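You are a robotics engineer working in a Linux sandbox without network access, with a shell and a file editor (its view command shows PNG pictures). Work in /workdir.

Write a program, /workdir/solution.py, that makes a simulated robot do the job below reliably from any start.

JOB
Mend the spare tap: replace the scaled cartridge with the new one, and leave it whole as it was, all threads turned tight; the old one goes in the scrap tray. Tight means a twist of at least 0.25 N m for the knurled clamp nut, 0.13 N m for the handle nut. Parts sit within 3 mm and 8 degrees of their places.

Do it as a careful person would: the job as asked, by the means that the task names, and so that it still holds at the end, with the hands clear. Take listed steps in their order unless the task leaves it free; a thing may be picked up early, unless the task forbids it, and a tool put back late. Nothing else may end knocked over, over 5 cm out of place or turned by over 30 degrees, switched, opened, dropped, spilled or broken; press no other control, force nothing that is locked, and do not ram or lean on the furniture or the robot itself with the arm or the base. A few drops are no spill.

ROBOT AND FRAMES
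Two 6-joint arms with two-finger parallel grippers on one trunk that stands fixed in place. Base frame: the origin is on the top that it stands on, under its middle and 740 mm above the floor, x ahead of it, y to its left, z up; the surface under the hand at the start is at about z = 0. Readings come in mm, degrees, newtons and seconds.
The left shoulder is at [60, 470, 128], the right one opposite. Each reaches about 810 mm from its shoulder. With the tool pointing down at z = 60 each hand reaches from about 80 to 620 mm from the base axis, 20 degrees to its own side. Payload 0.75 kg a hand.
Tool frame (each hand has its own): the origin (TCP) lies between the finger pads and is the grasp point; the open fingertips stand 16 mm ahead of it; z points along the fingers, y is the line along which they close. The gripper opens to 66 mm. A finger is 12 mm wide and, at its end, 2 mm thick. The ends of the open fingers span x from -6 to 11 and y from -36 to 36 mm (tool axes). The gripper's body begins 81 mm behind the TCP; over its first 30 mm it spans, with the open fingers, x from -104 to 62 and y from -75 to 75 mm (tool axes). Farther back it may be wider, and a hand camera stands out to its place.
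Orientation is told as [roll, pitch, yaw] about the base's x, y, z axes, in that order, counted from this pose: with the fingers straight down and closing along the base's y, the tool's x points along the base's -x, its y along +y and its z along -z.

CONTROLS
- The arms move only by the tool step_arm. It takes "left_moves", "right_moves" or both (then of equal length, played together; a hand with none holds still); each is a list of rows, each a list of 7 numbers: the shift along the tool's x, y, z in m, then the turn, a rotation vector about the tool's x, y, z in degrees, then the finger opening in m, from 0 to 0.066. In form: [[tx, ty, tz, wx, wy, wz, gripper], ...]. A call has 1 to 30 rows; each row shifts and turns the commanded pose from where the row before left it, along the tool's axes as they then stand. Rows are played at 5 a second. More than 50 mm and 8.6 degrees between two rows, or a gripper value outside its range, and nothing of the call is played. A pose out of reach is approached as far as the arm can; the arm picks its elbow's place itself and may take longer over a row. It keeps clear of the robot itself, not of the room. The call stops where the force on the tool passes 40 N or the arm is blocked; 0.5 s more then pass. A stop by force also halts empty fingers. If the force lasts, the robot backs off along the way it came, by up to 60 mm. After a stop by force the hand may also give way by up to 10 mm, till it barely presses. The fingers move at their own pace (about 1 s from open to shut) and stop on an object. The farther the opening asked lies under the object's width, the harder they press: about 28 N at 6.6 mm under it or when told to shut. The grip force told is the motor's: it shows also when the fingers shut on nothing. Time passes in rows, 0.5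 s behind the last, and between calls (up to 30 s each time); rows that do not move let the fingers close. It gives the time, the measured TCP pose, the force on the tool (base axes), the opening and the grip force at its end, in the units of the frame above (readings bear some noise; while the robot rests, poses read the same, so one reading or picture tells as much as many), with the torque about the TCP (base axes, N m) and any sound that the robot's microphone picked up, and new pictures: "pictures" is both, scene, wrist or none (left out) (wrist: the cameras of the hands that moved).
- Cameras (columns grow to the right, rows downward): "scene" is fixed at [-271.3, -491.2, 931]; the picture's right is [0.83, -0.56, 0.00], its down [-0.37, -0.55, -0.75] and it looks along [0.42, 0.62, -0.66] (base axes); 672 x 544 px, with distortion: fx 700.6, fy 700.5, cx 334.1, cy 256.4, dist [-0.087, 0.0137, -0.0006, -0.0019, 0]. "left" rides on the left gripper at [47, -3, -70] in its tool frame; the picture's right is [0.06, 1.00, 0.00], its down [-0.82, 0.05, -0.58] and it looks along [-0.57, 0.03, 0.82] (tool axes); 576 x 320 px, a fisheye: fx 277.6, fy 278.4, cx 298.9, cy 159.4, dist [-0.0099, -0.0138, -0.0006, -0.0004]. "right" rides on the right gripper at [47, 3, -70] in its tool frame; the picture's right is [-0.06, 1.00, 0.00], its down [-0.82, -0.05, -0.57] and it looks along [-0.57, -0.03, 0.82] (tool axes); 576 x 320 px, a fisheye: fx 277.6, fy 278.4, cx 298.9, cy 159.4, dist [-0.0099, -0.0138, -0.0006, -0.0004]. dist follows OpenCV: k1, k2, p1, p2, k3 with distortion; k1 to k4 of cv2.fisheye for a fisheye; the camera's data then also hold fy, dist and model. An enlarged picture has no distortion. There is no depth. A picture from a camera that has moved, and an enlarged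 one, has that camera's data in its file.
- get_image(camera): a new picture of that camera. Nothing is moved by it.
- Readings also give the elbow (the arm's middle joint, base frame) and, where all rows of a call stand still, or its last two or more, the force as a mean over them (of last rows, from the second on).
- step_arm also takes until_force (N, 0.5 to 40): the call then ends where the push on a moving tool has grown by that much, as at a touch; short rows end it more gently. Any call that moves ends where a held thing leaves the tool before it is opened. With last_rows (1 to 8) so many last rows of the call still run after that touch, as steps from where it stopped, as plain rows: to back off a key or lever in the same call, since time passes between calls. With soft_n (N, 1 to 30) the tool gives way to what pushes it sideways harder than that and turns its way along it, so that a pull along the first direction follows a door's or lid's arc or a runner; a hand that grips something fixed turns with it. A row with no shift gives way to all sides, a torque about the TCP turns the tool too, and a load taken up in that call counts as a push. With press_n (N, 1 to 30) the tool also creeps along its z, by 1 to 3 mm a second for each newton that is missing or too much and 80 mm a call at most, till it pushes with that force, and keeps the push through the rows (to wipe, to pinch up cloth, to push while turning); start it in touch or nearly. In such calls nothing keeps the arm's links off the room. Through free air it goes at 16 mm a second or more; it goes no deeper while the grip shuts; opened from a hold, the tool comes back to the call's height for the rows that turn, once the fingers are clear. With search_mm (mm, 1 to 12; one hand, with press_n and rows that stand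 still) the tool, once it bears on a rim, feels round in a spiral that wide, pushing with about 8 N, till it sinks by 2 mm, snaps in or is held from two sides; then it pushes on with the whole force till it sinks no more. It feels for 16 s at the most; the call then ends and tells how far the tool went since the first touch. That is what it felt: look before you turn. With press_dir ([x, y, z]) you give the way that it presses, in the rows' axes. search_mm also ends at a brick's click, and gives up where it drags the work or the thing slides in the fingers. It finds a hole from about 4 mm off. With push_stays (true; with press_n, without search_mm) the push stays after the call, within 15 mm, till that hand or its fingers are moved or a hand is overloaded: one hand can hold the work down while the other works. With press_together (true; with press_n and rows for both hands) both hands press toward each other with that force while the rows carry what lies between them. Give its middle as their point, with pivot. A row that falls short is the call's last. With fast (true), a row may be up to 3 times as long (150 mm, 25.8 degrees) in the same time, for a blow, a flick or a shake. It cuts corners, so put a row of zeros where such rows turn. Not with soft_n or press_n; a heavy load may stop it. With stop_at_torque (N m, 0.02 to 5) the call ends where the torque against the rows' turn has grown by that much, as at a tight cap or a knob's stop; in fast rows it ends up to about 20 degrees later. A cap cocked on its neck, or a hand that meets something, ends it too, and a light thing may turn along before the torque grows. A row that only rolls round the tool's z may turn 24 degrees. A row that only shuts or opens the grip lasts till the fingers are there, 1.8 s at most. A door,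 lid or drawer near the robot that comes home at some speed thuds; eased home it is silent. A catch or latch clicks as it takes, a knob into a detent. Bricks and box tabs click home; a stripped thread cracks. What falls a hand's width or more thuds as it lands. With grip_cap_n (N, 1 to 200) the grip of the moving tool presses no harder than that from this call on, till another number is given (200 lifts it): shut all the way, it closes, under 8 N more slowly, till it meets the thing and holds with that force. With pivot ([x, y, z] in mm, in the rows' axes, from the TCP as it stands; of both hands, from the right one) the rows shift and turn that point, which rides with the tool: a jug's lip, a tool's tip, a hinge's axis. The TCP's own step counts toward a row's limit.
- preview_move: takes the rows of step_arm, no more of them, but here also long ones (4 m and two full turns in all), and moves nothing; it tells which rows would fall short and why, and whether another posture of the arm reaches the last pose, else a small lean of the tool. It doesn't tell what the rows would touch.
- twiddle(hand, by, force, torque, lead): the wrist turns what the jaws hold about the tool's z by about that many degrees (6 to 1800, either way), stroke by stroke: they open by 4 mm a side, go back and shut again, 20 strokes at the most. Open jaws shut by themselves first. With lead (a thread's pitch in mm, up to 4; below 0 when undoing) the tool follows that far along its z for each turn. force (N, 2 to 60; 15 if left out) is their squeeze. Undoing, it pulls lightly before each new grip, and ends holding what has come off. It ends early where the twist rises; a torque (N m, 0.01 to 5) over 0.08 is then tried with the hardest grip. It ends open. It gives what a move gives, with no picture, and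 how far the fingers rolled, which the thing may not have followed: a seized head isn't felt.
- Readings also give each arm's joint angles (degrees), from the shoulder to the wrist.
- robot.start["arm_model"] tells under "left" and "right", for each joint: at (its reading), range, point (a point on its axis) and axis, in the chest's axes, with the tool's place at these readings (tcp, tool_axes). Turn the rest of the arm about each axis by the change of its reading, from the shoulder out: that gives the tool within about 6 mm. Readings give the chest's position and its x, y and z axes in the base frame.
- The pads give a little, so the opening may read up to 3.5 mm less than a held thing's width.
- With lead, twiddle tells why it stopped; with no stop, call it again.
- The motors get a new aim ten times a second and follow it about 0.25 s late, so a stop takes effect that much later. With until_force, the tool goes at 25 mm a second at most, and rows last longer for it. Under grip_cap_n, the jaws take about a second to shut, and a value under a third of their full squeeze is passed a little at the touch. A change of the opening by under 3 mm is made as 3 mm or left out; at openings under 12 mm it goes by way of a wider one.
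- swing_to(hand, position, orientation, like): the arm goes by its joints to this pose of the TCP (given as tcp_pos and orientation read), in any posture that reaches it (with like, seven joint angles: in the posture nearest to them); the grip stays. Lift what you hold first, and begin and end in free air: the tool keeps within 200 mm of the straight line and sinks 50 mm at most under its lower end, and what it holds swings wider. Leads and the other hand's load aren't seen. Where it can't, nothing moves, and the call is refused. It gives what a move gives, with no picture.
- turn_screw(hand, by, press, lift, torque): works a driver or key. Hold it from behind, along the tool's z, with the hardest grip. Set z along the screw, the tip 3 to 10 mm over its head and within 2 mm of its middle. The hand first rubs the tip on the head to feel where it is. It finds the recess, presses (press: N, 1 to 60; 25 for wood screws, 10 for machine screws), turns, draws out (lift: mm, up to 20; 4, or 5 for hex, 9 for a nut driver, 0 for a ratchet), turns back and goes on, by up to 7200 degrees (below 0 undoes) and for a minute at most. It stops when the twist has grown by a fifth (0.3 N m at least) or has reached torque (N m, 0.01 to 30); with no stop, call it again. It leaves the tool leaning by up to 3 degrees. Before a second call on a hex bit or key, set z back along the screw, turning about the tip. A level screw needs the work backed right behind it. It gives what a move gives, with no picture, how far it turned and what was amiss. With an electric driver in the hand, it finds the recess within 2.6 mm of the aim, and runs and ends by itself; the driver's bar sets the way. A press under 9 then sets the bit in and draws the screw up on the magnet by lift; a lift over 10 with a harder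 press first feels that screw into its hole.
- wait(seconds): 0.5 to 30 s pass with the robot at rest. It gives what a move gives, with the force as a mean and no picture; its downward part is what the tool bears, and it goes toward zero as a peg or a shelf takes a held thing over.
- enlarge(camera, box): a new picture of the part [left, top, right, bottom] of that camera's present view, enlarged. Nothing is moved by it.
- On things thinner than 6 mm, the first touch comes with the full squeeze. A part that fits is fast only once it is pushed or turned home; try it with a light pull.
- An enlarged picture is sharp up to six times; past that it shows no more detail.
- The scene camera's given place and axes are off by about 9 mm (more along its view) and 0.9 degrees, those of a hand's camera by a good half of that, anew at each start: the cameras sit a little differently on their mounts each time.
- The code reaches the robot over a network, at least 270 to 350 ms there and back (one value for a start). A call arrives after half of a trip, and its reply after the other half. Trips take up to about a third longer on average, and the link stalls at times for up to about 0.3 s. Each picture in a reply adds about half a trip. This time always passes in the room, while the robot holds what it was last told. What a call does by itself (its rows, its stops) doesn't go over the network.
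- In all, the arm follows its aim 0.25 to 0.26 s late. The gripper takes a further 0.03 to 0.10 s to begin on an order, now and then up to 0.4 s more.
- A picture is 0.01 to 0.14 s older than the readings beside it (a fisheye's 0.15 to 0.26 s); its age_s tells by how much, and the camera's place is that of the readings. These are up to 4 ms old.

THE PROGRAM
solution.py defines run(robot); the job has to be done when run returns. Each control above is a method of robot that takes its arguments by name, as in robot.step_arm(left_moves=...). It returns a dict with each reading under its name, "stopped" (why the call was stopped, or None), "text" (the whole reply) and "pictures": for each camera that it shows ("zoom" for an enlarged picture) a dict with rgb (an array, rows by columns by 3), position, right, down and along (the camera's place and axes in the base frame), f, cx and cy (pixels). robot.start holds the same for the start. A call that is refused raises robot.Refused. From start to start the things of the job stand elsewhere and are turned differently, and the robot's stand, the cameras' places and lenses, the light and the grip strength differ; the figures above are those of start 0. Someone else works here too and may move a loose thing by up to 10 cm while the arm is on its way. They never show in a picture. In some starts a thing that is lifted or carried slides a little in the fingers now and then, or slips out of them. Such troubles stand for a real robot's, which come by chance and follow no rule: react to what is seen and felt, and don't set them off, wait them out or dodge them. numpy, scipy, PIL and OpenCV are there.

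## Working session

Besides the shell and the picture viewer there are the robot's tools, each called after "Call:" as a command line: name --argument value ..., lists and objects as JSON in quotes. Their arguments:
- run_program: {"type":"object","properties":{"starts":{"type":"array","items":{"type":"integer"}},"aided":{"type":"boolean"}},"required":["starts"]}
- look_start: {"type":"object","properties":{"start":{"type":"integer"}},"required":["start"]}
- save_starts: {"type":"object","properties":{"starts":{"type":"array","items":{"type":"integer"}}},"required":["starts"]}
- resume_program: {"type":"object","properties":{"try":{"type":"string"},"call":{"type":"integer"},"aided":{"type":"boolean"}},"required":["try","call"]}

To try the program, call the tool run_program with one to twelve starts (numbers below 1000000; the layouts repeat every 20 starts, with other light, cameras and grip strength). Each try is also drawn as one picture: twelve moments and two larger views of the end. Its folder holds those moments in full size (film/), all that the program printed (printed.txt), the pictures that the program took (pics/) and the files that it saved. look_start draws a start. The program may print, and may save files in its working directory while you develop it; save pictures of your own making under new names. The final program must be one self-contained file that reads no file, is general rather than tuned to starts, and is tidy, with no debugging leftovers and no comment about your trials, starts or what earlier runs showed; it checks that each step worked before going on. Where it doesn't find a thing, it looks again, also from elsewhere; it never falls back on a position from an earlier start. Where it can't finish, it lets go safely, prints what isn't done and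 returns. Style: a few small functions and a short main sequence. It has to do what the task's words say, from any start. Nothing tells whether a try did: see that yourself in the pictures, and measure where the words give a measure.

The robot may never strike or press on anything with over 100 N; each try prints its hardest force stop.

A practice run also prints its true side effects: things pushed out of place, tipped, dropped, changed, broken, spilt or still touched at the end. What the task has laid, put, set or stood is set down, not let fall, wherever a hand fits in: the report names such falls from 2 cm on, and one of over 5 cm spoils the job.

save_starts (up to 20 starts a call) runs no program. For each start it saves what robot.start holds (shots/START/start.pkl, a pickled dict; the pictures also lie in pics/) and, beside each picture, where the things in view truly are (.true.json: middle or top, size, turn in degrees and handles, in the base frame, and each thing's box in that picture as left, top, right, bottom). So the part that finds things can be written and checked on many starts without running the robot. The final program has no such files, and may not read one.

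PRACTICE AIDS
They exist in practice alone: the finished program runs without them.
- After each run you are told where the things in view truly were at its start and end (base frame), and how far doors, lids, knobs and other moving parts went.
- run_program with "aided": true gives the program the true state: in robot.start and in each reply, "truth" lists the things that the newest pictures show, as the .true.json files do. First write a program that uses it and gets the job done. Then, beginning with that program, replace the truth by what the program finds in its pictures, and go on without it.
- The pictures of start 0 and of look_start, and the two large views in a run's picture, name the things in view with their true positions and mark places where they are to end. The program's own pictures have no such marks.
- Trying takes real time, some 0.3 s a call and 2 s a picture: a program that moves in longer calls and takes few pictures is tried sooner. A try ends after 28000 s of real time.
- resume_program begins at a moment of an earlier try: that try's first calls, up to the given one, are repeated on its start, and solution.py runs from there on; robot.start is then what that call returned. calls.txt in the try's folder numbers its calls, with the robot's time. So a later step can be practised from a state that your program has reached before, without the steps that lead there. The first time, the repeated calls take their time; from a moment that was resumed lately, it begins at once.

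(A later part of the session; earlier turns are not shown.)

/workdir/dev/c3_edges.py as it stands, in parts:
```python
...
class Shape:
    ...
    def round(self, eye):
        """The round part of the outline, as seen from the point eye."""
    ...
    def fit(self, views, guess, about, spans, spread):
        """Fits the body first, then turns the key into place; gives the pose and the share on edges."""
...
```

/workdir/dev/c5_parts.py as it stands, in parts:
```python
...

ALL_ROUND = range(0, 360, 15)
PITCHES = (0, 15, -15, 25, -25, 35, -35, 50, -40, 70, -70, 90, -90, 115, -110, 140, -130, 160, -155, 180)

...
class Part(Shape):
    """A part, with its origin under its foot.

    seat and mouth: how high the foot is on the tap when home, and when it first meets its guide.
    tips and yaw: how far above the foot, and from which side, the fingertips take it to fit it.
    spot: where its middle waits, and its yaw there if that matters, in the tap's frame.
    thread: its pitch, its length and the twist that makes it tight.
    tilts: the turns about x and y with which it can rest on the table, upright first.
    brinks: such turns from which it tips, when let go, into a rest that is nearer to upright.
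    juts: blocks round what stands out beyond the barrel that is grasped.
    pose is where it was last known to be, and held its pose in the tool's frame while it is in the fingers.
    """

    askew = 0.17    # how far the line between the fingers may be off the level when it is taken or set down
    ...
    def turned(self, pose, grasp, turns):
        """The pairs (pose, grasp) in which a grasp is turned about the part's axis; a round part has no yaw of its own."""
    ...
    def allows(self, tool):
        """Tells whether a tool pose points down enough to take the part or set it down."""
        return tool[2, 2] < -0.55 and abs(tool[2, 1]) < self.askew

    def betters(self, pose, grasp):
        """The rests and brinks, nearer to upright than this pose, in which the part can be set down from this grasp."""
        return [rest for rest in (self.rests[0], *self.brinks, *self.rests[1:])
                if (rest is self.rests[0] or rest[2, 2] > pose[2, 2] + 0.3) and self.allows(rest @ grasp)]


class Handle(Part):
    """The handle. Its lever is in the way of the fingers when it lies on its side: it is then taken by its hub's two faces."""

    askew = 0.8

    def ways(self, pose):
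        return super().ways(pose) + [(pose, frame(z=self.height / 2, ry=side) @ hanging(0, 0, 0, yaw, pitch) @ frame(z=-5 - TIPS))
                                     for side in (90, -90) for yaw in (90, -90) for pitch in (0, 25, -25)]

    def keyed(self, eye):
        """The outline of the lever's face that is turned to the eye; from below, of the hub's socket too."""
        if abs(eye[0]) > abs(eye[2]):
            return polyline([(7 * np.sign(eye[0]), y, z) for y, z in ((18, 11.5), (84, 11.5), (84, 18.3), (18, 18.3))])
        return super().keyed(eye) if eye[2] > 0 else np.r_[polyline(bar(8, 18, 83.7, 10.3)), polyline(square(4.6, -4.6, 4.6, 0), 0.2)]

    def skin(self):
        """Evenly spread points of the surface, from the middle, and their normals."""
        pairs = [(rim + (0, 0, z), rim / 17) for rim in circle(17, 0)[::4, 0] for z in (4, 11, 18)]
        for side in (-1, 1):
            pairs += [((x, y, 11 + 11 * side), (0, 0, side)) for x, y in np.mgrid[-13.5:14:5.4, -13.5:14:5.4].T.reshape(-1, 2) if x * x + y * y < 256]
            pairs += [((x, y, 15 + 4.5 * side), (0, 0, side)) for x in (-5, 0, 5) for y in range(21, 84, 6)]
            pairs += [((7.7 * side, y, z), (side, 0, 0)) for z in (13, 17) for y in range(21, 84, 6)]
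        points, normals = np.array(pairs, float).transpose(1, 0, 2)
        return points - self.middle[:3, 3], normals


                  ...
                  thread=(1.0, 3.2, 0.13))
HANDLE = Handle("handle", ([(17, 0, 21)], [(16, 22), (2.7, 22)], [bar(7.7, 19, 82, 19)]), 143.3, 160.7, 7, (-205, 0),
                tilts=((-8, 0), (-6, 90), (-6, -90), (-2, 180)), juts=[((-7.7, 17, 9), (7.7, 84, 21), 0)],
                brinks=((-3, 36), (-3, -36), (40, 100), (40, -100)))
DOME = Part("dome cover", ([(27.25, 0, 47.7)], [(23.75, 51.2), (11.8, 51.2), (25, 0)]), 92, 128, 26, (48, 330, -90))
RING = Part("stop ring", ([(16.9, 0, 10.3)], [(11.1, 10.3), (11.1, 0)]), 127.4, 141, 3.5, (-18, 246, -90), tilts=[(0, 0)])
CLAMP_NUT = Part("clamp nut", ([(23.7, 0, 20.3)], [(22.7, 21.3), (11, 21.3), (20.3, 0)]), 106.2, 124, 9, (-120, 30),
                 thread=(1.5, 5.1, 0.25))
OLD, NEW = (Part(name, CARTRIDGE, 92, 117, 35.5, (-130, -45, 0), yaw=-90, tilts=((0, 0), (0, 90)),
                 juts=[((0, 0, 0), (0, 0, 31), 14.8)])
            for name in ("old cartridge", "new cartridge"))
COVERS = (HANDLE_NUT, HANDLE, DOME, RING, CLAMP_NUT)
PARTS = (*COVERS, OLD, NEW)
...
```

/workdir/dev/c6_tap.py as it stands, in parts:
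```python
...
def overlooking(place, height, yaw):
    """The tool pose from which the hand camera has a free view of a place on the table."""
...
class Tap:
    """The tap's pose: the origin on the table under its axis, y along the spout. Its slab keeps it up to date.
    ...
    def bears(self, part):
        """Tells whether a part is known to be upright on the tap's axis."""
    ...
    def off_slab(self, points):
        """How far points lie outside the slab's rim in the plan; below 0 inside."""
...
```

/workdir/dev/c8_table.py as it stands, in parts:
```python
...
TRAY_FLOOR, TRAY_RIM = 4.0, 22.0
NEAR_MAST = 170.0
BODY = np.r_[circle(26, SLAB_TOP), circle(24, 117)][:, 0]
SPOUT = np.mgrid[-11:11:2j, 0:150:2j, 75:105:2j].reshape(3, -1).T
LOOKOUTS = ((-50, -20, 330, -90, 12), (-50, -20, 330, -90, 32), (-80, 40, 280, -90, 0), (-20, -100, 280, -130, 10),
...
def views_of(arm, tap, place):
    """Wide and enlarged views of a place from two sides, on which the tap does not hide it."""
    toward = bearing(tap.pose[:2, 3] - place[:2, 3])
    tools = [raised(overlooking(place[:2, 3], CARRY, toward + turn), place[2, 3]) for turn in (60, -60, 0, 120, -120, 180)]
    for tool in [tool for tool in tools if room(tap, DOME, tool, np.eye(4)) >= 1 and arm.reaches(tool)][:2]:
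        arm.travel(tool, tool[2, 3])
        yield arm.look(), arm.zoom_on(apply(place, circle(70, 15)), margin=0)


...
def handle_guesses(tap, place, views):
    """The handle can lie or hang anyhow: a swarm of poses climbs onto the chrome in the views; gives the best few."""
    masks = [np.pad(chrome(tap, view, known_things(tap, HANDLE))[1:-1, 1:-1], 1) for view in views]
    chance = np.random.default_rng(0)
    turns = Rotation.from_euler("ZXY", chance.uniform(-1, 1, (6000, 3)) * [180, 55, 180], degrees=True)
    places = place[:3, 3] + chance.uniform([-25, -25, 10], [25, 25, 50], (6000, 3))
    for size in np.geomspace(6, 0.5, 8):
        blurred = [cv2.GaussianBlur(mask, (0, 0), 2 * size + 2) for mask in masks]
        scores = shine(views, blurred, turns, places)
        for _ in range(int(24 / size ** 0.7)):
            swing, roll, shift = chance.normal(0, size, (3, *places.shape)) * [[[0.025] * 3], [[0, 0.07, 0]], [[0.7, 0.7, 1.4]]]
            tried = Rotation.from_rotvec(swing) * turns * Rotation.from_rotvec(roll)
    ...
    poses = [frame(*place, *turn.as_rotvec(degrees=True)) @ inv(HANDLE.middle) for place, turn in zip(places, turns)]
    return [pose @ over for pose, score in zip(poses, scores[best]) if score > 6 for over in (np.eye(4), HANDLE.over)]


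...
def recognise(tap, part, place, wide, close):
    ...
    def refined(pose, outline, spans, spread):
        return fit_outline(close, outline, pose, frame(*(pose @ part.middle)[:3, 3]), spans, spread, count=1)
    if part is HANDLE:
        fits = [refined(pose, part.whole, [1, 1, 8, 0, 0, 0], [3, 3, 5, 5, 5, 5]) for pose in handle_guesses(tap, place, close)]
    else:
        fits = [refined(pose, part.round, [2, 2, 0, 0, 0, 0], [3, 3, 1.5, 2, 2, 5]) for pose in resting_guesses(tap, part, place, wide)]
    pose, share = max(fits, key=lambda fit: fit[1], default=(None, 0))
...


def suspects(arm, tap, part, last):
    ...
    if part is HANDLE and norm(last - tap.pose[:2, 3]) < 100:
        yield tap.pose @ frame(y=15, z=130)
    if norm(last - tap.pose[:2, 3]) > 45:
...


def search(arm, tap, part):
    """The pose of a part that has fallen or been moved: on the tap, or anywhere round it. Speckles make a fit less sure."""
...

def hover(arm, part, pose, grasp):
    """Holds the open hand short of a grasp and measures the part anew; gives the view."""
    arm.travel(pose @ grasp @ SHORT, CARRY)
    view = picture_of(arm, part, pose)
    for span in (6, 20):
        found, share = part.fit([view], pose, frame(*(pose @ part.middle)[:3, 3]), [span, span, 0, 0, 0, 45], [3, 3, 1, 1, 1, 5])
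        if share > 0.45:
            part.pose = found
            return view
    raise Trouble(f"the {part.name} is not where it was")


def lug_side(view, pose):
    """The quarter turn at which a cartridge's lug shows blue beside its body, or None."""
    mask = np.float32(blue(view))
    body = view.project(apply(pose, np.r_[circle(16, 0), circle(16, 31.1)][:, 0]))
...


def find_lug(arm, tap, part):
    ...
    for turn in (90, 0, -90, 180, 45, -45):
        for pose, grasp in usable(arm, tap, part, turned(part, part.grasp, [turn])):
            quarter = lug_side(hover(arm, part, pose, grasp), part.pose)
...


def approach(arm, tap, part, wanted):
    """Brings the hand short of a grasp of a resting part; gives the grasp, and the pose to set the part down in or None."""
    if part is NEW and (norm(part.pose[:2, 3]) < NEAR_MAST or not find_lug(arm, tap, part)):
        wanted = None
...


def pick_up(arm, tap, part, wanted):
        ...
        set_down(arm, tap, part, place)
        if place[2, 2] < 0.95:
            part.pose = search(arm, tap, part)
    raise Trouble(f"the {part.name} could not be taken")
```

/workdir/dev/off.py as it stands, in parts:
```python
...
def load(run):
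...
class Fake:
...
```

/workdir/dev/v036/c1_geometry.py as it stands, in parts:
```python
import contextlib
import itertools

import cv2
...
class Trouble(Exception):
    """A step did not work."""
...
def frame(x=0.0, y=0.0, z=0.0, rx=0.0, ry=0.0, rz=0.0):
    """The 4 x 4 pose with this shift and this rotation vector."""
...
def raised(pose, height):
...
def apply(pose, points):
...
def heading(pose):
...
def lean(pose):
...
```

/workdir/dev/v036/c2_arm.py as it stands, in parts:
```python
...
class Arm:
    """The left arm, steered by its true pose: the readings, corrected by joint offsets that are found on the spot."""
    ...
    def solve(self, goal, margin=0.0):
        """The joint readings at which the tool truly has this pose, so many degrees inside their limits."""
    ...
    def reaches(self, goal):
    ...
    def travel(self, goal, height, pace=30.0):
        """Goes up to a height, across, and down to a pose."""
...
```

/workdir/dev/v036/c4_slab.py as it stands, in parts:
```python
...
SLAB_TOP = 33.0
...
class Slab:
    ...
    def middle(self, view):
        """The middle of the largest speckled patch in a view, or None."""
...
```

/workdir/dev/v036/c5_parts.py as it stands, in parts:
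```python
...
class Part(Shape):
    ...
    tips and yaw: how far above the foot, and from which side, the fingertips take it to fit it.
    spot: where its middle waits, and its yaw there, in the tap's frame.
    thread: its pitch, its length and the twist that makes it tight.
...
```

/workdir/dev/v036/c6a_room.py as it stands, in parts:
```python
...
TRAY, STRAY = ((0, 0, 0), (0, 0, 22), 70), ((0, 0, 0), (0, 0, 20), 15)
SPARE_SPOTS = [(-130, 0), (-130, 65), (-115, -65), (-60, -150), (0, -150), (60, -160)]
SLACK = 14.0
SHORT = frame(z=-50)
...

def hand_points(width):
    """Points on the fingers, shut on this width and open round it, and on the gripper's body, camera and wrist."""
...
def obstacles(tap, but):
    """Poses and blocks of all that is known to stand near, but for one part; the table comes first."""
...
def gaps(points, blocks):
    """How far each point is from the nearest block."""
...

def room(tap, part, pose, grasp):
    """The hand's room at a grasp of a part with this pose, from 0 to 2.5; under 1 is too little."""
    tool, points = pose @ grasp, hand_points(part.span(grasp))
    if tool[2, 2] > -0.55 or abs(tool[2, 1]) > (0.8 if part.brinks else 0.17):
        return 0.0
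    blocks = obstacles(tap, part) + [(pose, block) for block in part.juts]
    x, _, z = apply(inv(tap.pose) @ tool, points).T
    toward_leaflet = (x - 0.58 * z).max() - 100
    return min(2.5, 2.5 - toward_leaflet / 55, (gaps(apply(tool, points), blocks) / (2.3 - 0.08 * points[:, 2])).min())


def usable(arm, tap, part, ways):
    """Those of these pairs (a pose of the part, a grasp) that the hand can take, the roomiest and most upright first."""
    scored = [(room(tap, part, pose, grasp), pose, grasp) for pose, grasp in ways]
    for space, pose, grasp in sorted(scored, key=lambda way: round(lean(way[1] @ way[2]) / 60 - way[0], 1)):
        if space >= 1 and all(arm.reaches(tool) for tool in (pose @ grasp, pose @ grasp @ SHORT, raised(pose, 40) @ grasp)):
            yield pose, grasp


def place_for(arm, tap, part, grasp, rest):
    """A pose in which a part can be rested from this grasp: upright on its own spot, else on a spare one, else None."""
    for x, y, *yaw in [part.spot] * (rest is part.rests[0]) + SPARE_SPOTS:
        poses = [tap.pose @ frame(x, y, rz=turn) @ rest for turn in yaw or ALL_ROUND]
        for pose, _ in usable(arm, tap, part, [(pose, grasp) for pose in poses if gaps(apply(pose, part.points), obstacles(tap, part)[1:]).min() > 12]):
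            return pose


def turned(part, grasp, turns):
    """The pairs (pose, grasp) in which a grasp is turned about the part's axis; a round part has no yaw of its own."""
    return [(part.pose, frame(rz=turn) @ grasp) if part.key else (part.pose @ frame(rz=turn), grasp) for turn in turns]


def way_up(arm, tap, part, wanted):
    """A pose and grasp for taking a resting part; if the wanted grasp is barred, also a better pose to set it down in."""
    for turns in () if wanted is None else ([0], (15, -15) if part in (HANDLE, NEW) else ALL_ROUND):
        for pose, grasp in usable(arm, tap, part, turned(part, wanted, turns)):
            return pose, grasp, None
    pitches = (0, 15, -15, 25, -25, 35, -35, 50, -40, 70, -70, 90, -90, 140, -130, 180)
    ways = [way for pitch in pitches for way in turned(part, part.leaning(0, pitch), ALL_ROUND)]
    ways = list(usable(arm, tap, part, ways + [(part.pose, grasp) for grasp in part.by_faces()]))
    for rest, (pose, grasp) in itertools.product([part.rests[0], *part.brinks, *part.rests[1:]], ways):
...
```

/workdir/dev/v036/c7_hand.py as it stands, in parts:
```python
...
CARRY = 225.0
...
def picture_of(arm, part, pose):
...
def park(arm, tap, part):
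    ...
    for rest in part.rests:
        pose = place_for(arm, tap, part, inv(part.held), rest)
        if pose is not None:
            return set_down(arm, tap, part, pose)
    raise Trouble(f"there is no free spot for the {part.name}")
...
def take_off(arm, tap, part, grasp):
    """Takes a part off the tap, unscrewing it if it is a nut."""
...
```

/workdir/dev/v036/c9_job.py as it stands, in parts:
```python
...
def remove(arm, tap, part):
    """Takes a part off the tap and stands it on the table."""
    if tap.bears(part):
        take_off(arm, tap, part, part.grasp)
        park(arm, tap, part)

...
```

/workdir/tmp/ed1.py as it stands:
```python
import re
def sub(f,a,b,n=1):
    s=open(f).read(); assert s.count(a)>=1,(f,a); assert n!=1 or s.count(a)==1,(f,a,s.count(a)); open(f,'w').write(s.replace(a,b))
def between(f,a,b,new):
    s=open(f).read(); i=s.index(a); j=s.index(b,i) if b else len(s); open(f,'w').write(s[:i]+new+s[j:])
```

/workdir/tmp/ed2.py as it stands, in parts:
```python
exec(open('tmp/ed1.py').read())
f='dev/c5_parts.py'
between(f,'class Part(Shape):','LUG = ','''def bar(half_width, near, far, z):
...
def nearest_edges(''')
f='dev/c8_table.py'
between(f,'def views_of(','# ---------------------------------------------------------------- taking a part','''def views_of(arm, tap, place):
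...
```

View /workdir/tmp/a.png

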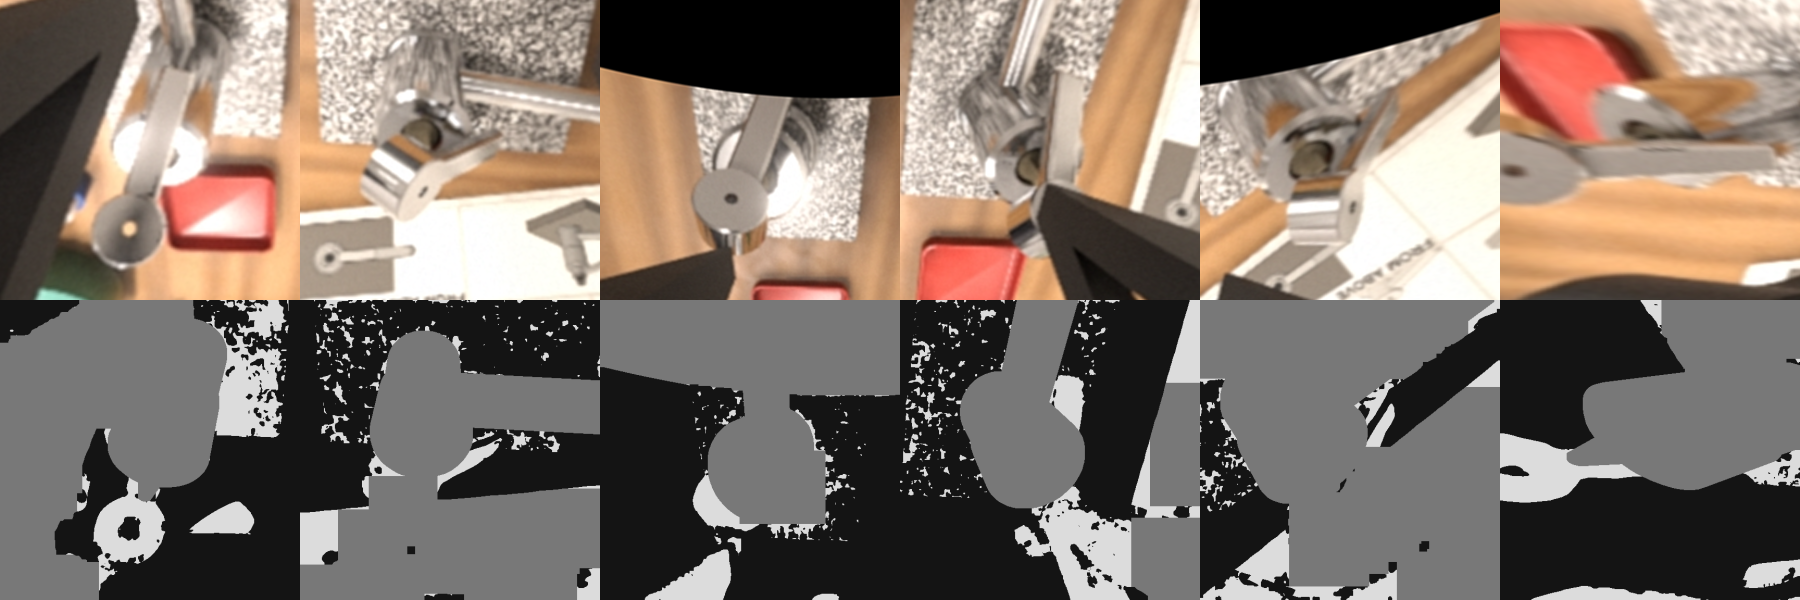

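```bash
cd /workdir
cat > tmp/ed3.py <<'E'
exec(open('tmp/ed1.py').read())
f='dev/c8_table.py'
sub(f,'''    if part is HANDLE:
        fits = [refined(pose, part.whole, [1, 1, 8, 0, 0, 0], [3, 3, 5, 5, 5, 5]) for pose in handle_guesses(tap, place, close)]
''','''    if part is HANDLE:
        guesses = [tap.pose @ frame(rz=yaw) @ HOOKED for yaw in range(-90, 91, 5)] if place[2, 3] else handle_guesses(tap, place, close)
        fits = [refined(pose, part.whole, [2, 2, 8, 0, 0, 0], [3, 3, 5, 5, 5, 5]) for pose in guesses]
''')
sub(f,"if score > 6 for","if score > 12 for")
sub(f,"yield tap.pose @ frame(y=15, z=130)","yield frame(*apply(tap.pose, (0, 15, 130)))")
sub(f,"NEAR_MAST = 170.0\n","NEAR_MAST = 170.0\nHOOKED = frame(y=-17, z=181, rx=-53)    # the handle, caught with its lever over the cartridge's stud\n")
sub(f,'''    tools = [raised(overlooking(place[:2, 3], CARRY, toward + turn), place[2, 3]) for turn in (60, -60, 0, 120, -120, 180)]
''','''    turns = (60, -60, 0, 120, -120, 180, 90, -90, 30, -30, 150, -150)
    tools = [raised(overlooking(place[:2, 3], height, toward + turn), place[2, 3]) for height in (CARRY, 300) for turn in turns]
''')
between(f,'def hover(','def lug_side','''def hover(arm, part, pose, grasp):
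    """Holds the open hand short of a grasp and measures the part anew; gives the view."""
    arm.travel(pose @ grasp @ SHORT, CARRY)
    view, about = picture_of(arm, part, pose), frame(*(pose @ part.middle)[:3, 3])
    for span in (6, 20):
        (found, share), *others = (part.fit([view], guess, about, [span, span, 0, 0, 0, 45], [3, 3, 1, 1, 1, 5])
                                   for guess in [pose] + [pose @ part.over] * (part in (HANDLE, CLAMP_NUT)))
        found, share = max([(found, share), *(fit for fit in others if fit[1] > share + 0.08)], key=lambda fit: fit[1])
        if share > (0.45 if pose[2, 2] > 0.95 else 0.38):
            part.pose = found
            return view
    raise Trouble(f"the {part.name} is not where it was")


''')
sub(f,"turned(part, part.grasp, [turn])","part.turned(part.pose, part.grasp, [turn])")
sub(f,'''        if place[2, 2] < 0.95:
            part.pose = search(arm, tap, part)''','''        if not any(np.isclose(place[2, 2], rest[2, 2], atol=0.05) for rest in part.rests):
            part.pose = search(arm, tap, part)''')
f='dev/c6a_room.py'
between(f,'def room(',None,'''def room(tap, part, pose, grasp):
    """The hand's room at a grasp of a part with this pose, from 0 to 2.5; under 1 is tight."""
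    tool, points = pose @ grasp, hand_points(part.span(grasp))
    if not part.allows(tool):
        return 0.0
    blocks = obstacles(tap, part) + [(pose, block) for block in part.juts]
    x, _, z = apply(inv(tap.pose) @ tool, points).T
    toward_leaflet = (x - 0.58 * z).max() - 100
    return min(2.5, 2.5 - toward_leaflet / 55, (gaps(apply(tool, points), blocks) / (2.3 - 0.08 * points[:, 2])).min())


def usable(arm, tap, part, ways, least=1.0):
    """Those of these pairs (a pose of the part, a grasp) that the hand can take, the roomiest and most upright first."""
    scored = [(room(tap, part, pose, grasp), pose, grasp) for pose, grasp in ways]
    for space, pose, grasp in sorted(scored, key=lambda way: round(lean(way[1] @ way[2]) / 60 - way[0], 1)):
        if space >= least and all(arm.reaches(tool) for tool in (pose @ grasp, pose @ grasp @ SHORT, raised(pose, 40) @ grasp)):
            yield pose, grasp


def leads_on(arm, tap, part, pose):
    """Tells whether a part that is set down so will be upright, will tip, or can be taken to be set down better."""
    if not any(np.isclose(pose[2, 2], rest[2, 2], atol=0.05) for rest in part.rests[1:]):
        return True
    return any(usable(arm, tap, part, [way for way in part.ways(pose) if part.betters(*way)], 1.2))


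def place_for(arm, tap, part, grasp, rest):
    """A pose in which a part can be rested from this grasp: upright on its own spot, else on a spare one, else None."""
    others = obstacles(tap, part)[1:]
    for x, y, *yaw in ([part.spot] * (rest is part.rests[0]) + SPARE_SPOTS) * part.allows(rest @ grasp):
        poses = [tap.pose @ frame(x, y, rz=turn) @ rest for turn in yaw or ALL_ROUND]
        for pose, _ in usable(arm, tap, part, [(pose, grasp) for pose in poses if gaps(apply(pose, part.points[::8]), others).min() > 12]):
            if leads_on(arm, tap, part, pose):
                return pose


def way_up(arm, tap, part, wanted):
    """A pose and grasp for taking a resting part; if the wanted grasp is barred, also a better pose to set it down in."""
    for least in (1.0, 0.3):
        for turns in () if wanted is None else ([0], (15, -15) if part.key else ALL_ROUND):
            for pose, grasp in usable(arm, tap, part, part.turned(part.pose, wanted, turns), least):
                return pose, grasp, None
        ways = list(usable(arm, tap, part, part.ways(part.pose), least))
        choices = sorted([(rest, *way) for way in ways for rest in part.betters(*way)], key=lambda choice: -round(choice[0][2, 2], 1))
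        for rest, pose, grasp in choices + [(rest, *way) for rest in part.rests[1:] for way in ways]:
            place = place_for(arm, tap, part, grasp, rest)
            if place is not None:
                return pose, grasp, place
    raise Trouble(f"the {part.name} lies where the hand cannot take it")
''')
sub(f,"ALL_ROUND = range(0, 360, 15)\n","")
sub(f,"SPARE_SPOTS = [(-130, 0), (-130, 65), (-115, -65), (-60, -150), (0, -150), (60, -160)]","SPARE_SPOTS = [(-150, -20), (-210, 0), (-130, 40), (-130, -80), (-200, -70), (-270, 20), (-60, -150), (0, -150), (60, -160), (40, 210)]")
f='dev/c5_parts.py'
sub(f,"return tool[2, 2] < -0.55 and abs(tool[2, 1]) < self.askew","return bool(tool[2, 2] < -0.55 and abs(tool[2, 1]) < self.askew)")
f='dev/c9_job.py'
sub(f,'''    """Takes a part off the tap and stands it on the table."""
    if tap.bears(part):
        take_off(arm, tap, part, part.grasp)
''','''    """Takes a part off the tap, where it sits or hangs, and stands it on the table."""
    if part.pose[2, 3] > 80:
        (take_off if tap.bears(part) else pick_up)(arm, tap, part, part.grasp)
''')
E
python3 tmp/ed3.py; cat > tmp/b1.py <<'E'
exec(open('dev/off.py').read())
import time,collections
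st,log,K=load('032_start3'); a=Arm(Fake(st))
LAY=pickle.load(open('tmp/layouts.pkl','rb'))
def setup(s,upto):
    t,new,yaw,tray=LAY[s]
    tap=Tap.__new__(Tap); tap.drift=np.eye(4); tap.on_slab=frame(*t); tap.tray=frame(*(t+tray),4); tap.strays=[]
    for p in PARTS: p.pose=tap.pose@frame(z=p.seat)
    NEW.pose=frame(*(t+new),rz=yaw)
    for p in COVERS[:upto]: p.pose=place_for(a,tap,p,p.grasp,p.rests[0])
    return tap
def rel(tap,part,pose): p=inv(tap.pose)@pose; return '(%d,%d,y%d)'%(*(p@part.middle)[:2,3].round(),round(heading(p)))
if __name__=='__main__':
  for s in range(20):
    t=time.time(); tap=setup(s,5); out=[]; p0=NEW.pose
    txt=' '.join(rel(tap,p,p.pose)+'r%.1f/j%d'%(room(tap,p,p.pose,p.grasp),a.solve(p.pose@p.grasp)[5]) for p in (HANDLE,CLAMP_NUT))
    OLD.pose=tap.tray
    for q in range(0,360,90):
        NEW.pose=p0@frame(rz=q)
        try:
            pose,grasp,place=way_up(a,tap,NEW,NEW.grasp if norm(p0[:2,3])>NEAR_MAST else None)
            o='ok' if place is None else 'L%d>%s'%(lean(pose@grasp),rel(tap,NEW,place))
            if place is not None:
                NEW.pose=place; o+='s%d'%sum(any(usable(a,tap,NEW,NEW.turned(NEW.pose,NEW.grasp,[u]))) for u in (90,0,-90,180,45,-45))
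            out.append(o)
        except Trouble as e: out.append('FAIL')
    print(s,txt,sorted(set(out)),'%.1fs'%(time.time()-t))
E
python3 tmp/b1.py
```

```text
0 (-205,0,y15)r2.5/j-164 (-120,30,y75)r2.5/j-125 ['L25>(-130,-45,y0)s6', 'L25>(-150,-20,y105)s5', 'L25>(-150,-20,y60)s6'] 2.5s
1 (-205,0,y60)r2.5/j-114 (-120,30,y75)r2.5/j-122 ['L14>(-130,-45,y0)s5', 'L14>(-130,-80,y60)s3', 'L14>(-130,-80,y75)s3'] 2.3s
2 (-205,0,y0)r2.5/j166 (-120,30,y75)r2.5/j-135 ['L0>(-130,-45,y0)s6'] 3.4s
3 (-205,0,y60)r2.5/j-114 (-120,30,y75)r2.5/j-122 ['ok'] 0.2s
4 (-205,0,y60)r2.5/j-114 (-120,30,y75)r2.5/j-122 ['L0>(-130,-45,y0)s5'] 5.1s
5 (-205,0,y15)r2.5/j-164 (-120,30,y75)r2.5/j-125 ['L0>(-130,-45,y0)s6', 'ok'] 1.0s
6 (-205,0,y60)r2.5/j-114 (-120,30,y75)r2.5/j-122 ['L0>(-130,-45,y0)s5'] 5.2s
7 (-205,0,y0)r2.5/j168 (-120,30,y75)r2.5/j-131 ['ok'] 0.2s
8 (-205,0,y15)r2.5/j-164 (-120,30,y75)r2.5/j-125 ['ok'] 0.2s
9 (-205,0,y0)r2.5/j166 (-120,30,y75)r2.5/j-135 ['ok'] 0.1s
10 (-205,0,y0)r2.5/j166 (-120,30,y75)r2.5/j-135 ['ok'] 0.1s
11 (-205,0,y0)r2.5/j168 (-120,30,y75)r2.5/j-131 ['L35>(-130,-45,y0)s6', 'L35>(-150,-20,y90)s6'] 15.4s
12 (-205,0,y-45)r1.9/j128 (-120,30,y105)r2.5/j-92 ['ok'] 0.2s
13 (-205,0,y60)r2.5/j-114 (-120,30,y75)r2.5/j-122 ['L0>(-130,-45,y0)s5'] 5.6s
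14 (-205,0,y15)r2.5/j-164 (-120,30,y75)r2.5/j-125 ['L0>(-130,-45,y0)s6'] 4.4s
15 (-205,0,y60)r2.5/j-114 (-120,30,y75)r2.5/j-122 ['ok'] 0.2s
16 (-205,0,y15)r2.5/j-164 (-120,30,y75)r2.5/j-125 ['L0>(-130,-45,y0)s6'] 3.7s
17 (-205,0,y60)r2.5/j-114 (-120,30,y75)r2.5/j-122 ['ok'] 0.2s
18 (-205,0,y60)r2.5/j-114 (-120,30,y75)r2.5/j-122 ['L15>(-130,-45,y0)s5', 'L15>(-130,-80,y105)s4', 'L15>(-130,-80,y15)s2', 'L15>(-130,-80,y90)s5'] 3.0s
19 (-205,0,y-45)r2.0/j128 (-120,30,y75)r2.5/j-122 ['L0>(-130,-45,y0)s5'] 2.5s
```

```bash
cd /workdir; cat > tmp/ed4.py <<'E'
exec(open('tmp/ed1.py').read())
f='dev/c5_parts.py'
sub(f,"160.7, 7, (-205, 0),","160.7, 7, (-210, 35, -40),")
sub(f,"124, 9, (-120, 30),","124, 9, (-135, 15, -15),")
sub(f,"(-130, -45, 0)","(-125, -50, 0)")
sub(f,"and its yaw there if that matters,","and its yaw there,")
f='dev/c6a_room.py'
sub(f,'''    others = obstacles(tap, part)[1:]
    for x, y, *yaw in ([part.spot] * (rest is part.rests[0]) + SPARE_SPOTS) * part.allows(rest @ grasp):
''','''    others = obstacles(tap, part)[1:]
    spots = [part.spot, part.spot[:2]] * (rest is part.rests[0]) + SPARE_SPOTS
    for x, y, *yaw in [spot for spot in spots if part.allows(rest @ grasp) and not near_mast(tap.pose @ frame(*spot[:2]))]:
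''')
sub(f,'''def hand_points(''','''def near_mast(pose):
    return norm(pose[:2, 3]) < 170


def hand_points(''')
f='dev/c8_table.py'
sub(f,"NEAR_MAST = 170.0\n","")
sub(f,"norm(part.pose[:2, 3]) < NEAR_MAST","near_mast(part.pose)")
sub('tmp/b1.py',"if norm(p0[:2,3])>NEAR_MAST","if not near_mast(p0)")
E
python3 tmp/ed4.py; python3 tmp/b1.py
cat > tmp/b2.py <<'E'
__name__='x'; exec(open('tmp/b1.py').read())
name,N,seed=sys.argv[1],int(sys.argv[2]),int(sys.argv[3]); part=globals()[name]; rng=np.random.default_rng(seed)
def solve(tap):
    steps=[]
    for _ in range(6):
        try: pose,grasp,place=way_up(a,tap,part,part.grasp)
        except Trouble: return steps+['FAIL']
        r=room(tap,part,pose,grasp); tight='!' if r<1 else ''
        if place is None: return steps+['take'+tight]
        steps.append('L%d%s>%d(%d,%d)'%(lean(pose@grasp),tight,np.degrees(np.arccos(place[2,2].clip(-1,1))),*(inv(tap.pose)@place@part.middle)[:2,3].round()))
        if not any(np.isclose(place[2,2],r[2,2],atol=.05) for r in part.rests):
            rest=part.rests[0] if place[2,2]>0.5 else part.rests[1 if place[2,0]<0 else 2]
            place=frame(*(place@part.middle)[:2,3],rz=heading(place))@rest
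        part.pose=place
    return steps+['LOOP']
C=collections.Counter(); n=0
while n<N:
    s=rng.integers(20); tap=setup(s,COVERS.index(part)); k=rng.integers(len(part.rests))
    xy=rng.normal([-40,0],[80,80]); p=tap.pose@frame(*xy,rz=rng.uniform(0,360))@part.rests[k]
    c=apply(p,[0,15,11] if part is HANDLE else part.middle[:3,3]); on=tap.off_slab(c)<-3
    if on: p=raised(p,SLAB_TOP)
    B=obstacles(tap,part)[1:]
    if gaps(apply(raised(p,.5),part.points),B).min()<=0 or xy[0]>100: continue
    n+=1; part.pose=p; t=time.time(); out=solve(tap); C[(k,bool(on),out[-1][:4])]+=1
    print(s,'rest',k,'slab' if on else '    ',rel(tap,part,p),' '.join(out),'%.0fs'%(time.time()-t),flush=True)
print(sorted(C.items()))
E
(timeout 400 python3 tmp/b2.py HANDLE 40 1 > tmp/b2h.txt 2>&1 &) ; timeout 400 python3 tmp/b2.py CLAMP_NUT 30 1 > tmp/b2c.txt 2>&1; sleep 5; cat tmp/b2h.txt tmp/b2c.txt
```

```text
0 (-210,35,y-40)r2.5/j134 (-135,15,y-15)r2.5/j148 ['L25>(-125,-50,y0)s6', 'L25>(-125,-50,y45)s6', 'L25>(-125,-50,y60)s6'] 2.4s
1 (-210,35,y-40)r2.5/j134 (-135,15,y-15)r2.5/j150 ['L14>(-125,-50,y0)s5', 'L14>(-125,-50,y60)s5', 'L14>(-125,-50,y75)s4'] 2.6s
2 (-210,35,y-40)r2.5/j121 (-135,15,y-15)r2.5/j138 ['L0>(-125,-50,y0)s6'] 3.3s
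3 (-210,35,y-40)r2.5/j134 (-135,15,y-15)r2.5/j150 ['ok'] 0.1s
4 (-210,35,y-40)r2.5/j134 (-135,15,y-15)r2.5/j150 ['L0>(-125,-50,y0)s5'] 4.1s
5 (-210,35,y-40)r2.5/j134 (-135,15,y-15)r2.5/j148 ['L0>(-125,-50,y0)s6', 'ok'] 0.9s
6 (-210,35,y-40)r2.5/j134 (-135,15,y-15)r2.5/j150 ['L0>(-125,-50,y0)s5'] 4.3s
7 (-210,35,y-40)r2.5/j123 (-135,15,y-15)r2.5/j142 ['ok'] 0.1s
8 (-210,35,y-40)r2.5/j134 (-135,15,y-15)r2.5/j148 ['ok'] 0.1s
9 (-210,35,y-40)r2.5/j121 (-135,15,y-15)r2.5/j138 ['ok'] 0.1s
10 (-210,35,y-40)r2.5/j121 (-135,15,y-15)r2.5/j138 ['ok'] 0.1s
11 (-210,35,y-40)r2.5/j123 (-135,15,y-15)r2.5/j142 ['L35>(-125,-50,y0)s6', 'L35>(-125,-50,y75)s6', 'L35>(-125,-50,y90)s6'] 14.3s
12 (-210,35,y-40)r2.3/j134 (-130,40,y105)r2.5/j-91 ['ok'] 0.2s
13 (-210,35,y-40)r2.5/j134 (-135,15,y-15)r2.5/j150 ['L0>(-125,-50,y0)s5'] 4.8s
14 (-210,35,y-40)r2.5/j134 (-135,15,y-15)r2.5/j148 ['L0>(-125,-50,y0)s6'] 3.2s
15 (-210,35,y-40)r2.5/j134 (-135,15,y-15)r2.5/j150 ['ok'] 0.1s
16 (-210,35,y-40)r2.5/j134 (-135,15,y-15)r2.5/j148 ['L0>(-125,-50,y0)s6'] 3.6s
17 (-210,35,y-40)r2.5/j134 (-135,15,y-15)r2.5/j150 ['ok'] 0.1s
18 (-210,35,y-40)r2.5/j134 (-135,15,y-15)r2.5/j150 ['L15>(-125,-50,y0)s5', 'L15>(-125,-50,y105)s5', 'L15>(-125,-50,y90)s5'] 1.5s
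19 (-210,35,y-40)r2.5/j134 (-135,15,y-15)r2.1/j150 ['L0>(-125,-50,y0)s5'] 2.1s
16 rest 1 slab (-53,-39,y163) FAIL 6s
19 rest 0 slab (-63,-63,y94) L22>7(-210,35) take 0s
16 rest 0 slab (-53,-39,y163) L25>0(-135,15) take 1s
19 rest 0 slab (-63,-63,y94) L15>0(-135,15) take 1s
0 rest 2 slab (-62,104,y-7) L40>90(-270,20) L40>0(-135,15) take 1s
14 rest 2      (-191,-14,y100) L40>90(-270,20) L40>0(-135,15) take 1s
14 rest 1      (-172,13,y-129) L0>90(-150,-20) L40>0(-135,15) take 1s
15 rest 2      (-95,-6,y-58) L20>180(-150,-20) L40>90(-270,20) L40>0(-135,15) take 1s
9 rest 2      (-159,-9,y-122) L40>90(-130,40) L40>0(-135,15) take 1s
5 rest 0      (-25,-130,y-61) take 0s
6 rest 0 slab (14,-51,y135) L25>0(-135,15) take 1s
10 rest 0 slab (-61,84,y38) L25>0(-135,15) take 1s
7 rest 1      (-37,-114,y-125) L0>90(-150,-20) L40>0(-135,15) take 0s
5 rest 1 slab (-9,-70,y-1) L49>90(-270,20) L40>0(-135,15) take 1s
1 rest 0 slab (-49,-55,y93) L14>0(-135,15) take 1s
9 rest 2      (-162,-197,y161) L40>90(-130,40) L40>0(-135,15) take 1s
11 rest 1      (-120,-100,y102) L20>90(-150,-20) L40>0(-135,15) take 1s
6 rest 2      (-116,1,y28) L40>90(-270,20) L40>0(-135,15) take 1s
18 rest 0      (-133,67,y106) take 0s
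12 rest 2      (-112,-31,y83) L0>180(-130,40) L0>180(-130,40) L0>180(-130,40) L0>180(-130,40) L0>180(-130,40) L0>180(-130,40) LOOP 6s
1 rest 2      (-27,-171,y-135) L40>90(-270,20) L40>0(-135,15) take 1s
16 rest 2 slab (-59,-50,y142) L40>90(-270,20) L40>0(-135,15) take 1s
16 rest 1 slab (-50,-6,y137) FAIL 0s
15 rest 0      (-134,51,y75) take 0s
9 rest 2 slab (-27,-75,y0) L40>90(-130,40) L40>0(-135,15) take 1s
14 rest 1      (-164,13,y10) L0>90(-150,-20) L40>0(-135,15) take 1s
7 rest 0 slab (49,13,y-75) L25>0(-135,15) take 0s
5 rest 0      (-94,-2,y27) L14>0(-135,15) take 0s
17 rest 2      (-118,-24,y-169) L40>90(-270,20) L40>0(-135,15) take 1s
16 rest 1 slab (-59,-45,y-117) L40>0(-135,15) take 0s
13 rest 1 slab (-63,60,y99) FAIL 0s
12 rest 1      (-131,-60,y-17) FAIL 0s
[((np.int64(0), False, 'take'), 4), ((np.int64(0), True, 'take'), 6), ((np.int64(1), False, 'FAIL'), 1), ((np.int64(1), False, 'take'), 4), ((np.int64(1), True, 'FAIL'), 2), ((np.int64(1), True, 'take'), 2), ((np.int64(2), False, 'LOOP'), 1), ((np.int64(2), False, 'take'), 7), ((np.int64(2), True, 'take'), 3)]
```

```bash
cd /workdir; pkill -f tmp/b2.py; cat > tmp/b3.py <<'E'
__name__='x'; exec(open('tmp/b1.py').read())
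tap=setup(16,1); part=HANDLE
for k,rest0 in enumerate(part.rests[1:]):
    pose=tap.pose@frame(-190,0,rz=30)@rest0; part.pose=pose
    W=[w for w in part.ways(pose) if part.allows(w[0]@w[1])]; U=list(usable(a,tap,part,W))
    print('rest',k+1,len(W),len(U))
    ch=[(r,*w) for w in U for r in part.betters(*w)]
    for r,p,g in ch[:14]:
        t=time.time()
        R=[room(tap,part,tap.pose@frame(-200,0,rz=y)@r,g) for y in ALL_ROUND]
        n=sum(1 for _ in usable(a,tap,part,[(tap.pose@frame(-200,0,rz=y)@r,g) for y in ALL_ROUND]))
        print('  to tilt %.0f'%np.degrees(np.arccos(r[2,2])),'faces' if part.span(g)<30 else 'barrel','pick lean %.0f askew %.2f'%(lean(p@g),(p@g)[2,1]),'set lean %.0f askew %.2f'%(lean(r@g),(r@g)[2,1]),'maxroom %.1f'%max(R),'usable',n,'%.2fs'%(time.time()-t))
    print('  choices',len(ch))
E
python3 tmp/b3.py
```

```text
rest 1 72 4
  choices 0
rest 2 72 4
  choices 0
rest 3 120 21
  to tilt 98 barrel pick lean 42 askew 0.01 set lean 51 askew 0.56 maxroom 0.0 usable 0 0.07s
  to tilt 98 barrel pick lean 42 askew 0.02 set lean 45 askew 0.33 maxroom 1.2 usable 8 0.17s
  to tilt 98 barrel pick lean 52 askew -0.01 set lean 45 askew -0.56 maxroom 0.0 usable 0 0.07s
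  choices 3
```

```bash
cd /workdir; cat > tmp/ed5.py <<'E'
exec(open('tmp/ed1.py').read())
f='dev/c5_parts.py'
sub(f,"askew = 0.8\n","askew = 0.85\n")
sub(f,"brinks=((-3, 36), (-3, -36), (40, 100), (40, -100)))","brinks=[(rx, side * ry) for rx, ry in ((-3, 36), (35, 98), (48, 98)) for side in (-1, 1)])")
sub(f,'''                 thread=(1.5, 5.1, 0.25))''','''                 thread=(1.5, 5.1, 0.25), brinks=[(0, 45), (0, -45)])''')
sub(f,'''        return [rest for rest in (self.rests[0], *self.brinks, *self.rests[1:])''','''        return [rest for rest in self.rests + self.brinks''')
f='dev/c6a_room.py'
between(f,'def leads_on(',None,'''def places_for(arm, tap, part, grasp, rest):
    """Poses in which a part can be rested from this grasp: upright on its own spot, else on spare ones."""
    others = obstacles(tap, part)[1:]
    spots = [part.spot, part.spot[:2]] * (rest is part.rests[0]) + SPARE_SPOTS
    for x, y, *yaw in [spot for spot in spots if part.allows(rest @ grasp) and not near_mast(tap.pose @ frame(*spot[:2]))]:
        poses = [tap.pose @ frame(x, y, rz=turn) @ rest for turn in yaw or ALL_ROUND]
        for pose, _ in usable(arm, tap, part, [(pose, grasp) for pose in poses if gaps(apply(pose, part.points[::8]), others).min() > 12]):
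            yield pose


def way_up(arm, tap, part, wanted):
    """A pose and grasp for taking a resting part. If the wanted grasp is barred, also a pose to set the part down in:
    one nearer to upright, else one from which it can be brought nearer to upright.
    """
    for least in (1.0, 0.3):
        for turns in () if wanted is None else ([0], (15, -15) if part.key else ALL_ROUND):
            for pose, grasp in usable(arm, tap, part, part.turned(part.pose, wanted, turns), least):
                return pose, grasp, None
        ways = list(usable(arm, tap, part, part.ways(part.pose), least))
        choices = sorted([(rest, *way) for way in ways for rest in part.betters(*way)], key=lambda choice: -round(choice[0][2, 2], 1))
        for rest, pose, grasp in choices[:20]:
            for place in places_for(arm, tap, part, grasp, rest):
                return pose, grasp, place
        for (pose, grasp), rest in itertools.product(ways[:4], part.rests[1:]):
            for place in places_for(arm, tap, part, grasp, rest):
                if any(usable(arm, tap, part, [way for way in part.ways(place) if part.betters(*way)], 1.1)):
                    return pose, grasp, place
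    raise Trouble(f"the {part.name} lies where the hand cannot take it")
''')
sub(f,'''    tool, points = pose @ grasp, hand_points(part.span(grasp))
    if not part.allows(tool):
        return 0.0
    blocks = obstacles''','''    tool = pose @ grasp
    if not part.allows(tool):
        return 0.0
    points, blocks = hand_points(part.span(grasp)), obstacles''')
sub(f,"def hand_points(width):","@functools.lru_cache\ndef hand_points(width):")
sub('dev/c1_geometry.py',"import itertools\n","import functools\nimport itertools\n")
f='dev/c7_hand.py'
sub(f,'''        pose = place_for(arm, tap, part, inv(part.held), rest)
        if pose is not None:
            return''','''        for pose in places_for(arm, tap, part, inv(part.held), rest):
            return''')
sub('tmp/b1.py',"place_for(a,tap,p,p.grasp,p.rests[0])","next(places_for(a,tap,p,p.grasp,p.rests[0]))")
E
python3 tmp/ed5.py; python3 tmp/b3.py; (timeout 300 python3 tmp/b2.py HANDLE 40 1 > tmp/b2h.txt 2>&1 &) ; timeout 300 python3 tmp/b2.py CLAMP_NUT 30 1 > tmp/b2c.txt 2>&1; sleep 60; cat tmp/b2h.txt; grep -v "rest 0" tmp/b2c.txt | cut -c1-120
```

```text
rest 1 77 4
  to tilt 36 faces pick lean 6 askew -0.00 set lean 54 askew -0.81 maxroom 1.5 usable 5 0.14s
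  to tilt 36 faces pick lean 6 askew -0.00 set lean 54 askew 0.81 maxroom 1.7 usable 4 0.14s
  to tilt 36 faces pick lean 19 askew -0.00 set lean 56 askew -0.81 maxroom 0.3 usable 0 0.06s
  to tilt 36 faces pick lean 19 askew -0.00 set lean 56 askew 0.81 maxroom 0.0 usable 0 0.06s
  choices 4
rest 2 77 4
  to tilt 36 faces pick lean 6 askew -0.00 set lean 54 askew 0.81 maxroom 1.5 usable 5 0.12s
  to tilt 36 faces pick lean 6 askew -0.00 set lean 54 askew -0.81 maxroom 1.7 usable 7 0.13s
  to tilt 36 faces pick lean 19 askew -0.00 set lean 56 askew 0.81 maxroom 0.3 usable 0 0.05s
  to tilt 36 faces pick lean 19 askew -0.00 set lean 56 askew -0.81 maxroom 0.0 usable 0 0.05s
  choices 4
rest 3 120 21
  to tilt 97 barrel pick lean 42 askew 0.01 set lean 55 askew 0.64 maxroom 0.0 usable 0 0.03s
  to tilt 95 barrel pick lean 42 askew 0.01 set lean 50 askew 0.45 maxroom 0.6 usable 0 0.03s
  to tilt 97 barrel pick lean 42 askew 0.02 set lean 48 askew 0.42 maxroom 1.2 usable 7 0.09s
  to tilt 95 barrel pick lean 42 askew 0.02 set lean 46 askew 0.20 maxroom 1.2 usable 8 0.09s
  to tilt 97 barrel pick lean 52 askew -0.01 set lean 49 askew -0.64 maxroom 0.0 usable 0 0.03s
  to tilt 95 barrel pick lean 52 askew -0.01 set lean 42 askew -0.45 maxroom 0.1 usable 0 0.03s
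  choices 6
16 rest 1 slab (-53,-39,y163) L31!>90(-150,-20) L6>36(-150,-20) take 0s
19 rest 0 slab (-63,-63,y94) L22>7(-210,35) take 0s
0 rest 3 slab (-62,104,y-7) L48>178(-150,-20) L1>178(-150,-20) L41>96(-150,-20) L6>36(-150,-20) take 3s
14 rest 3      (-191,-14,y100) L41>96(-210,0) L6>36(-150,-20) take 2s
14 rest 2      (-172,13,y-129) L6>36(-150,-20) take 0s
9 rest 3      (-159,-9,y-122) L1>178(-150,-20) L41>96(-150,-20) L6>36(-150,-20) take 3s
5 rest 0      (-25,-130,y-61) take 0s
6 rest 0 slab (14,-51,y135) L44>7(-210,35) take 0s
10 rest 0 slab (-61,84,y38) FAIL 0s
1 rest 0 slab (-49,-55,y93) L32>7(-210,35) take 0s
1 rest 1 slab (-2,-83,y-149) L31>90(-150,-20) L6>36(-150,-20) take 0s
9 rest 3      (-162,-197,y161) L1>178(-150,-20) L41>96(-150,-20) L6>36(-150,-20) take 3s
11 rest 1      (-120,-100,y102) L6>36(-150,-20) take 0s
6 rest 3      (-116,1,y28) L41>96(-150,-20) L6>36(-150,-20) take 1s
18 rest 0      (-133,67,y106) take 0s
1 rest 3      (-27,-171,y-135) L1>178(-150,-20) L41>96(-150,-20) L6>36(-150,-20) take 1s
16 rest 2 slab (-59,-50,y142) L31>90(-150,-20) L6>36(-150,-20) take 0s
15 rest 1      (-134,51,y75) L6>36(-150,-20) take 0s
7 rest 1      (30,-91,y-70) FAIL 0s
14 rest 2      (-164,13,y10) L6>36(-150,-20) take 0s
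17 rest 3      (-118,-24,y-169) L18>178(-150,-20) L41>96(-150,-20) L6>36(-150,-20) take 1s
9 rest 2 slab (-75,-17,y56) L31!>90(-150,-20) L6>36(-150,-20) take 0s
13 rest 2 slab (-63,60,y99) L31>90(-150,-20) L6>36(-150,-20) take 0s
12 rest 2      (-131,-60,y-17) L31!>90(-270,20) L6>36(-130,40) take 1s
4 rest 3      (-72,-162,y-22) L1>178(-150,-20) L41>96(-150,-20) L6>36(-150,-20) take 1s
17 rest 0      (-153,62,y34) take 0s
5 rest 1 slab (-20,-60,y78) L18!>90(-150,-20) L6>36(-150,-20) take 1s
13 rest 0      (-109,50,y33) FAIL 1s
17 rest 3      (-237,248,y41) L41>96(-150,-20) L6>36(-150,-20) take 1s
2 rest 0 slab (28,-36,y-30) L28>7(-210,35) take 1s
0 rest 2      (-113,35,y9) L6!>36(-150,-20) take 0s
9 rest 0      (-151,-18,y-19) take 0s
18 rest 1      (-103,53,y180) L6!>36(-150,-20) take 0s
11 rest 0 slab (-29,-23,y-137) L42>7(-210,35) take 0s
18 rest 0      (-152,-3,y132) take 0s
9 rest 0 slab (-46,-51,y25) L18>7(-210,35) take 0s
7 rest 2      (-128,47,y77) L6>36(-150,-20) take 0s
12 rest 0      (-112,-15,y138) FAIL 1s
15 rest 3 slab (6,-60,y-67) L23>178(-150,-20) L1>178(-150,-20) L41>96(-150,-20) L6>36(-150,-20) take 2s
8 rest 1 slab (-49,-21,y-19) L18>90(-150,-20) L6>36(-150,-20) take 1s
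[((np.int64(0), False, 'FAIL'), 2), ((np.int64(0), False, 'take'), 5), ((np.int64(0), True, 'FAIL'), 1), ((np.int64(0), True, 'take'), 6), ((np.int64(1), False, 'FAIL'), 1), ((np.int64(1), False, 'take'), 3), ((np.int64(1), True, 'take'), 4), ((np.int64(2), False, 'take'), 5), ((np.int64(2), True, 'take'), 3), ((np.int64(3), False, 'take'), 8), ((np.int64(3), True, 'take'), 2)]
0 rest 2 slab (-62,104,y-7) L40>90(-150,-20) L0>45(-150,-20) take 1s
14 rest 2      (-191,-14,y100) L40>90(-150,-20) L0>45(-150,-20) take 1s
14 rest 1      (-172,13,y-129) L0>45(-150,-20) take 0s
15 rest 2      (-95,-6,y-58) L20>180(-150,-20) L40>90(-130,40) L0>45(-150,-20) take 1s
9 rest 2      (-159,-9,y-122) L40>90(-150,-20) L0>45(-150,-20) take 1s
7 rest 1      (-37,-114,y-125) L0>45(-150,-20) take 0s
5 rest 1 slab (-9,-70,y-1) L49>90(-150,-20) L0>45(-150,-20) take 0s
9 rest 2      (-162,-197,y161) L40>90(-150,-20) L0>45(-150,-20) take 1s
11 rest 1      (-120,-100,y102) L0>45(-150,-20) take 0s
6 rest 2      (-116,1,y28) L40>90(-130,40) L0>45(-150,-20) take 0s
12 rest 2      (-112,-31,y83) L0>180(-130,40) L40>90(-130,40) L0>45(-130,40) take 1s
1 rest 2      (-27,-171,y-135) L40>90(-130,40) L0>45(-150,-20) take 1s
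16 rest 2 slab (-59,-50,y142) L40>90(-150,-20) L0>45(-150,-20) take 0s
16 rest 1 slab (-50,-6,y137) FAIL 0s
9 rest 2 slab (-27,-75,y0) L40>90(-150,-20) L0>45(-150,-20) take 0s
14 rest 1      (-164,13,y10) L0>45(-150,-20) take 0s
17 rest 2      (-118,-24,y-169) L40>90(-130,40) L0>45(-150,-20) take 0s
16 rest 1 slab (-59,-45,y-117) L40>0(-135,15) take 0s
13 rest 1 slab (-63,60,y99) FAIL 0s
12 rest 1      (-131,-60,y-17) L20!>45(-130,40) take 0s
[((np.int64(0), False, 'take'), 4), ((np.int64(0), True, 'take'), 6), ((np.int64(1), False, 'take'), 5), ((np.int64(1), 
```

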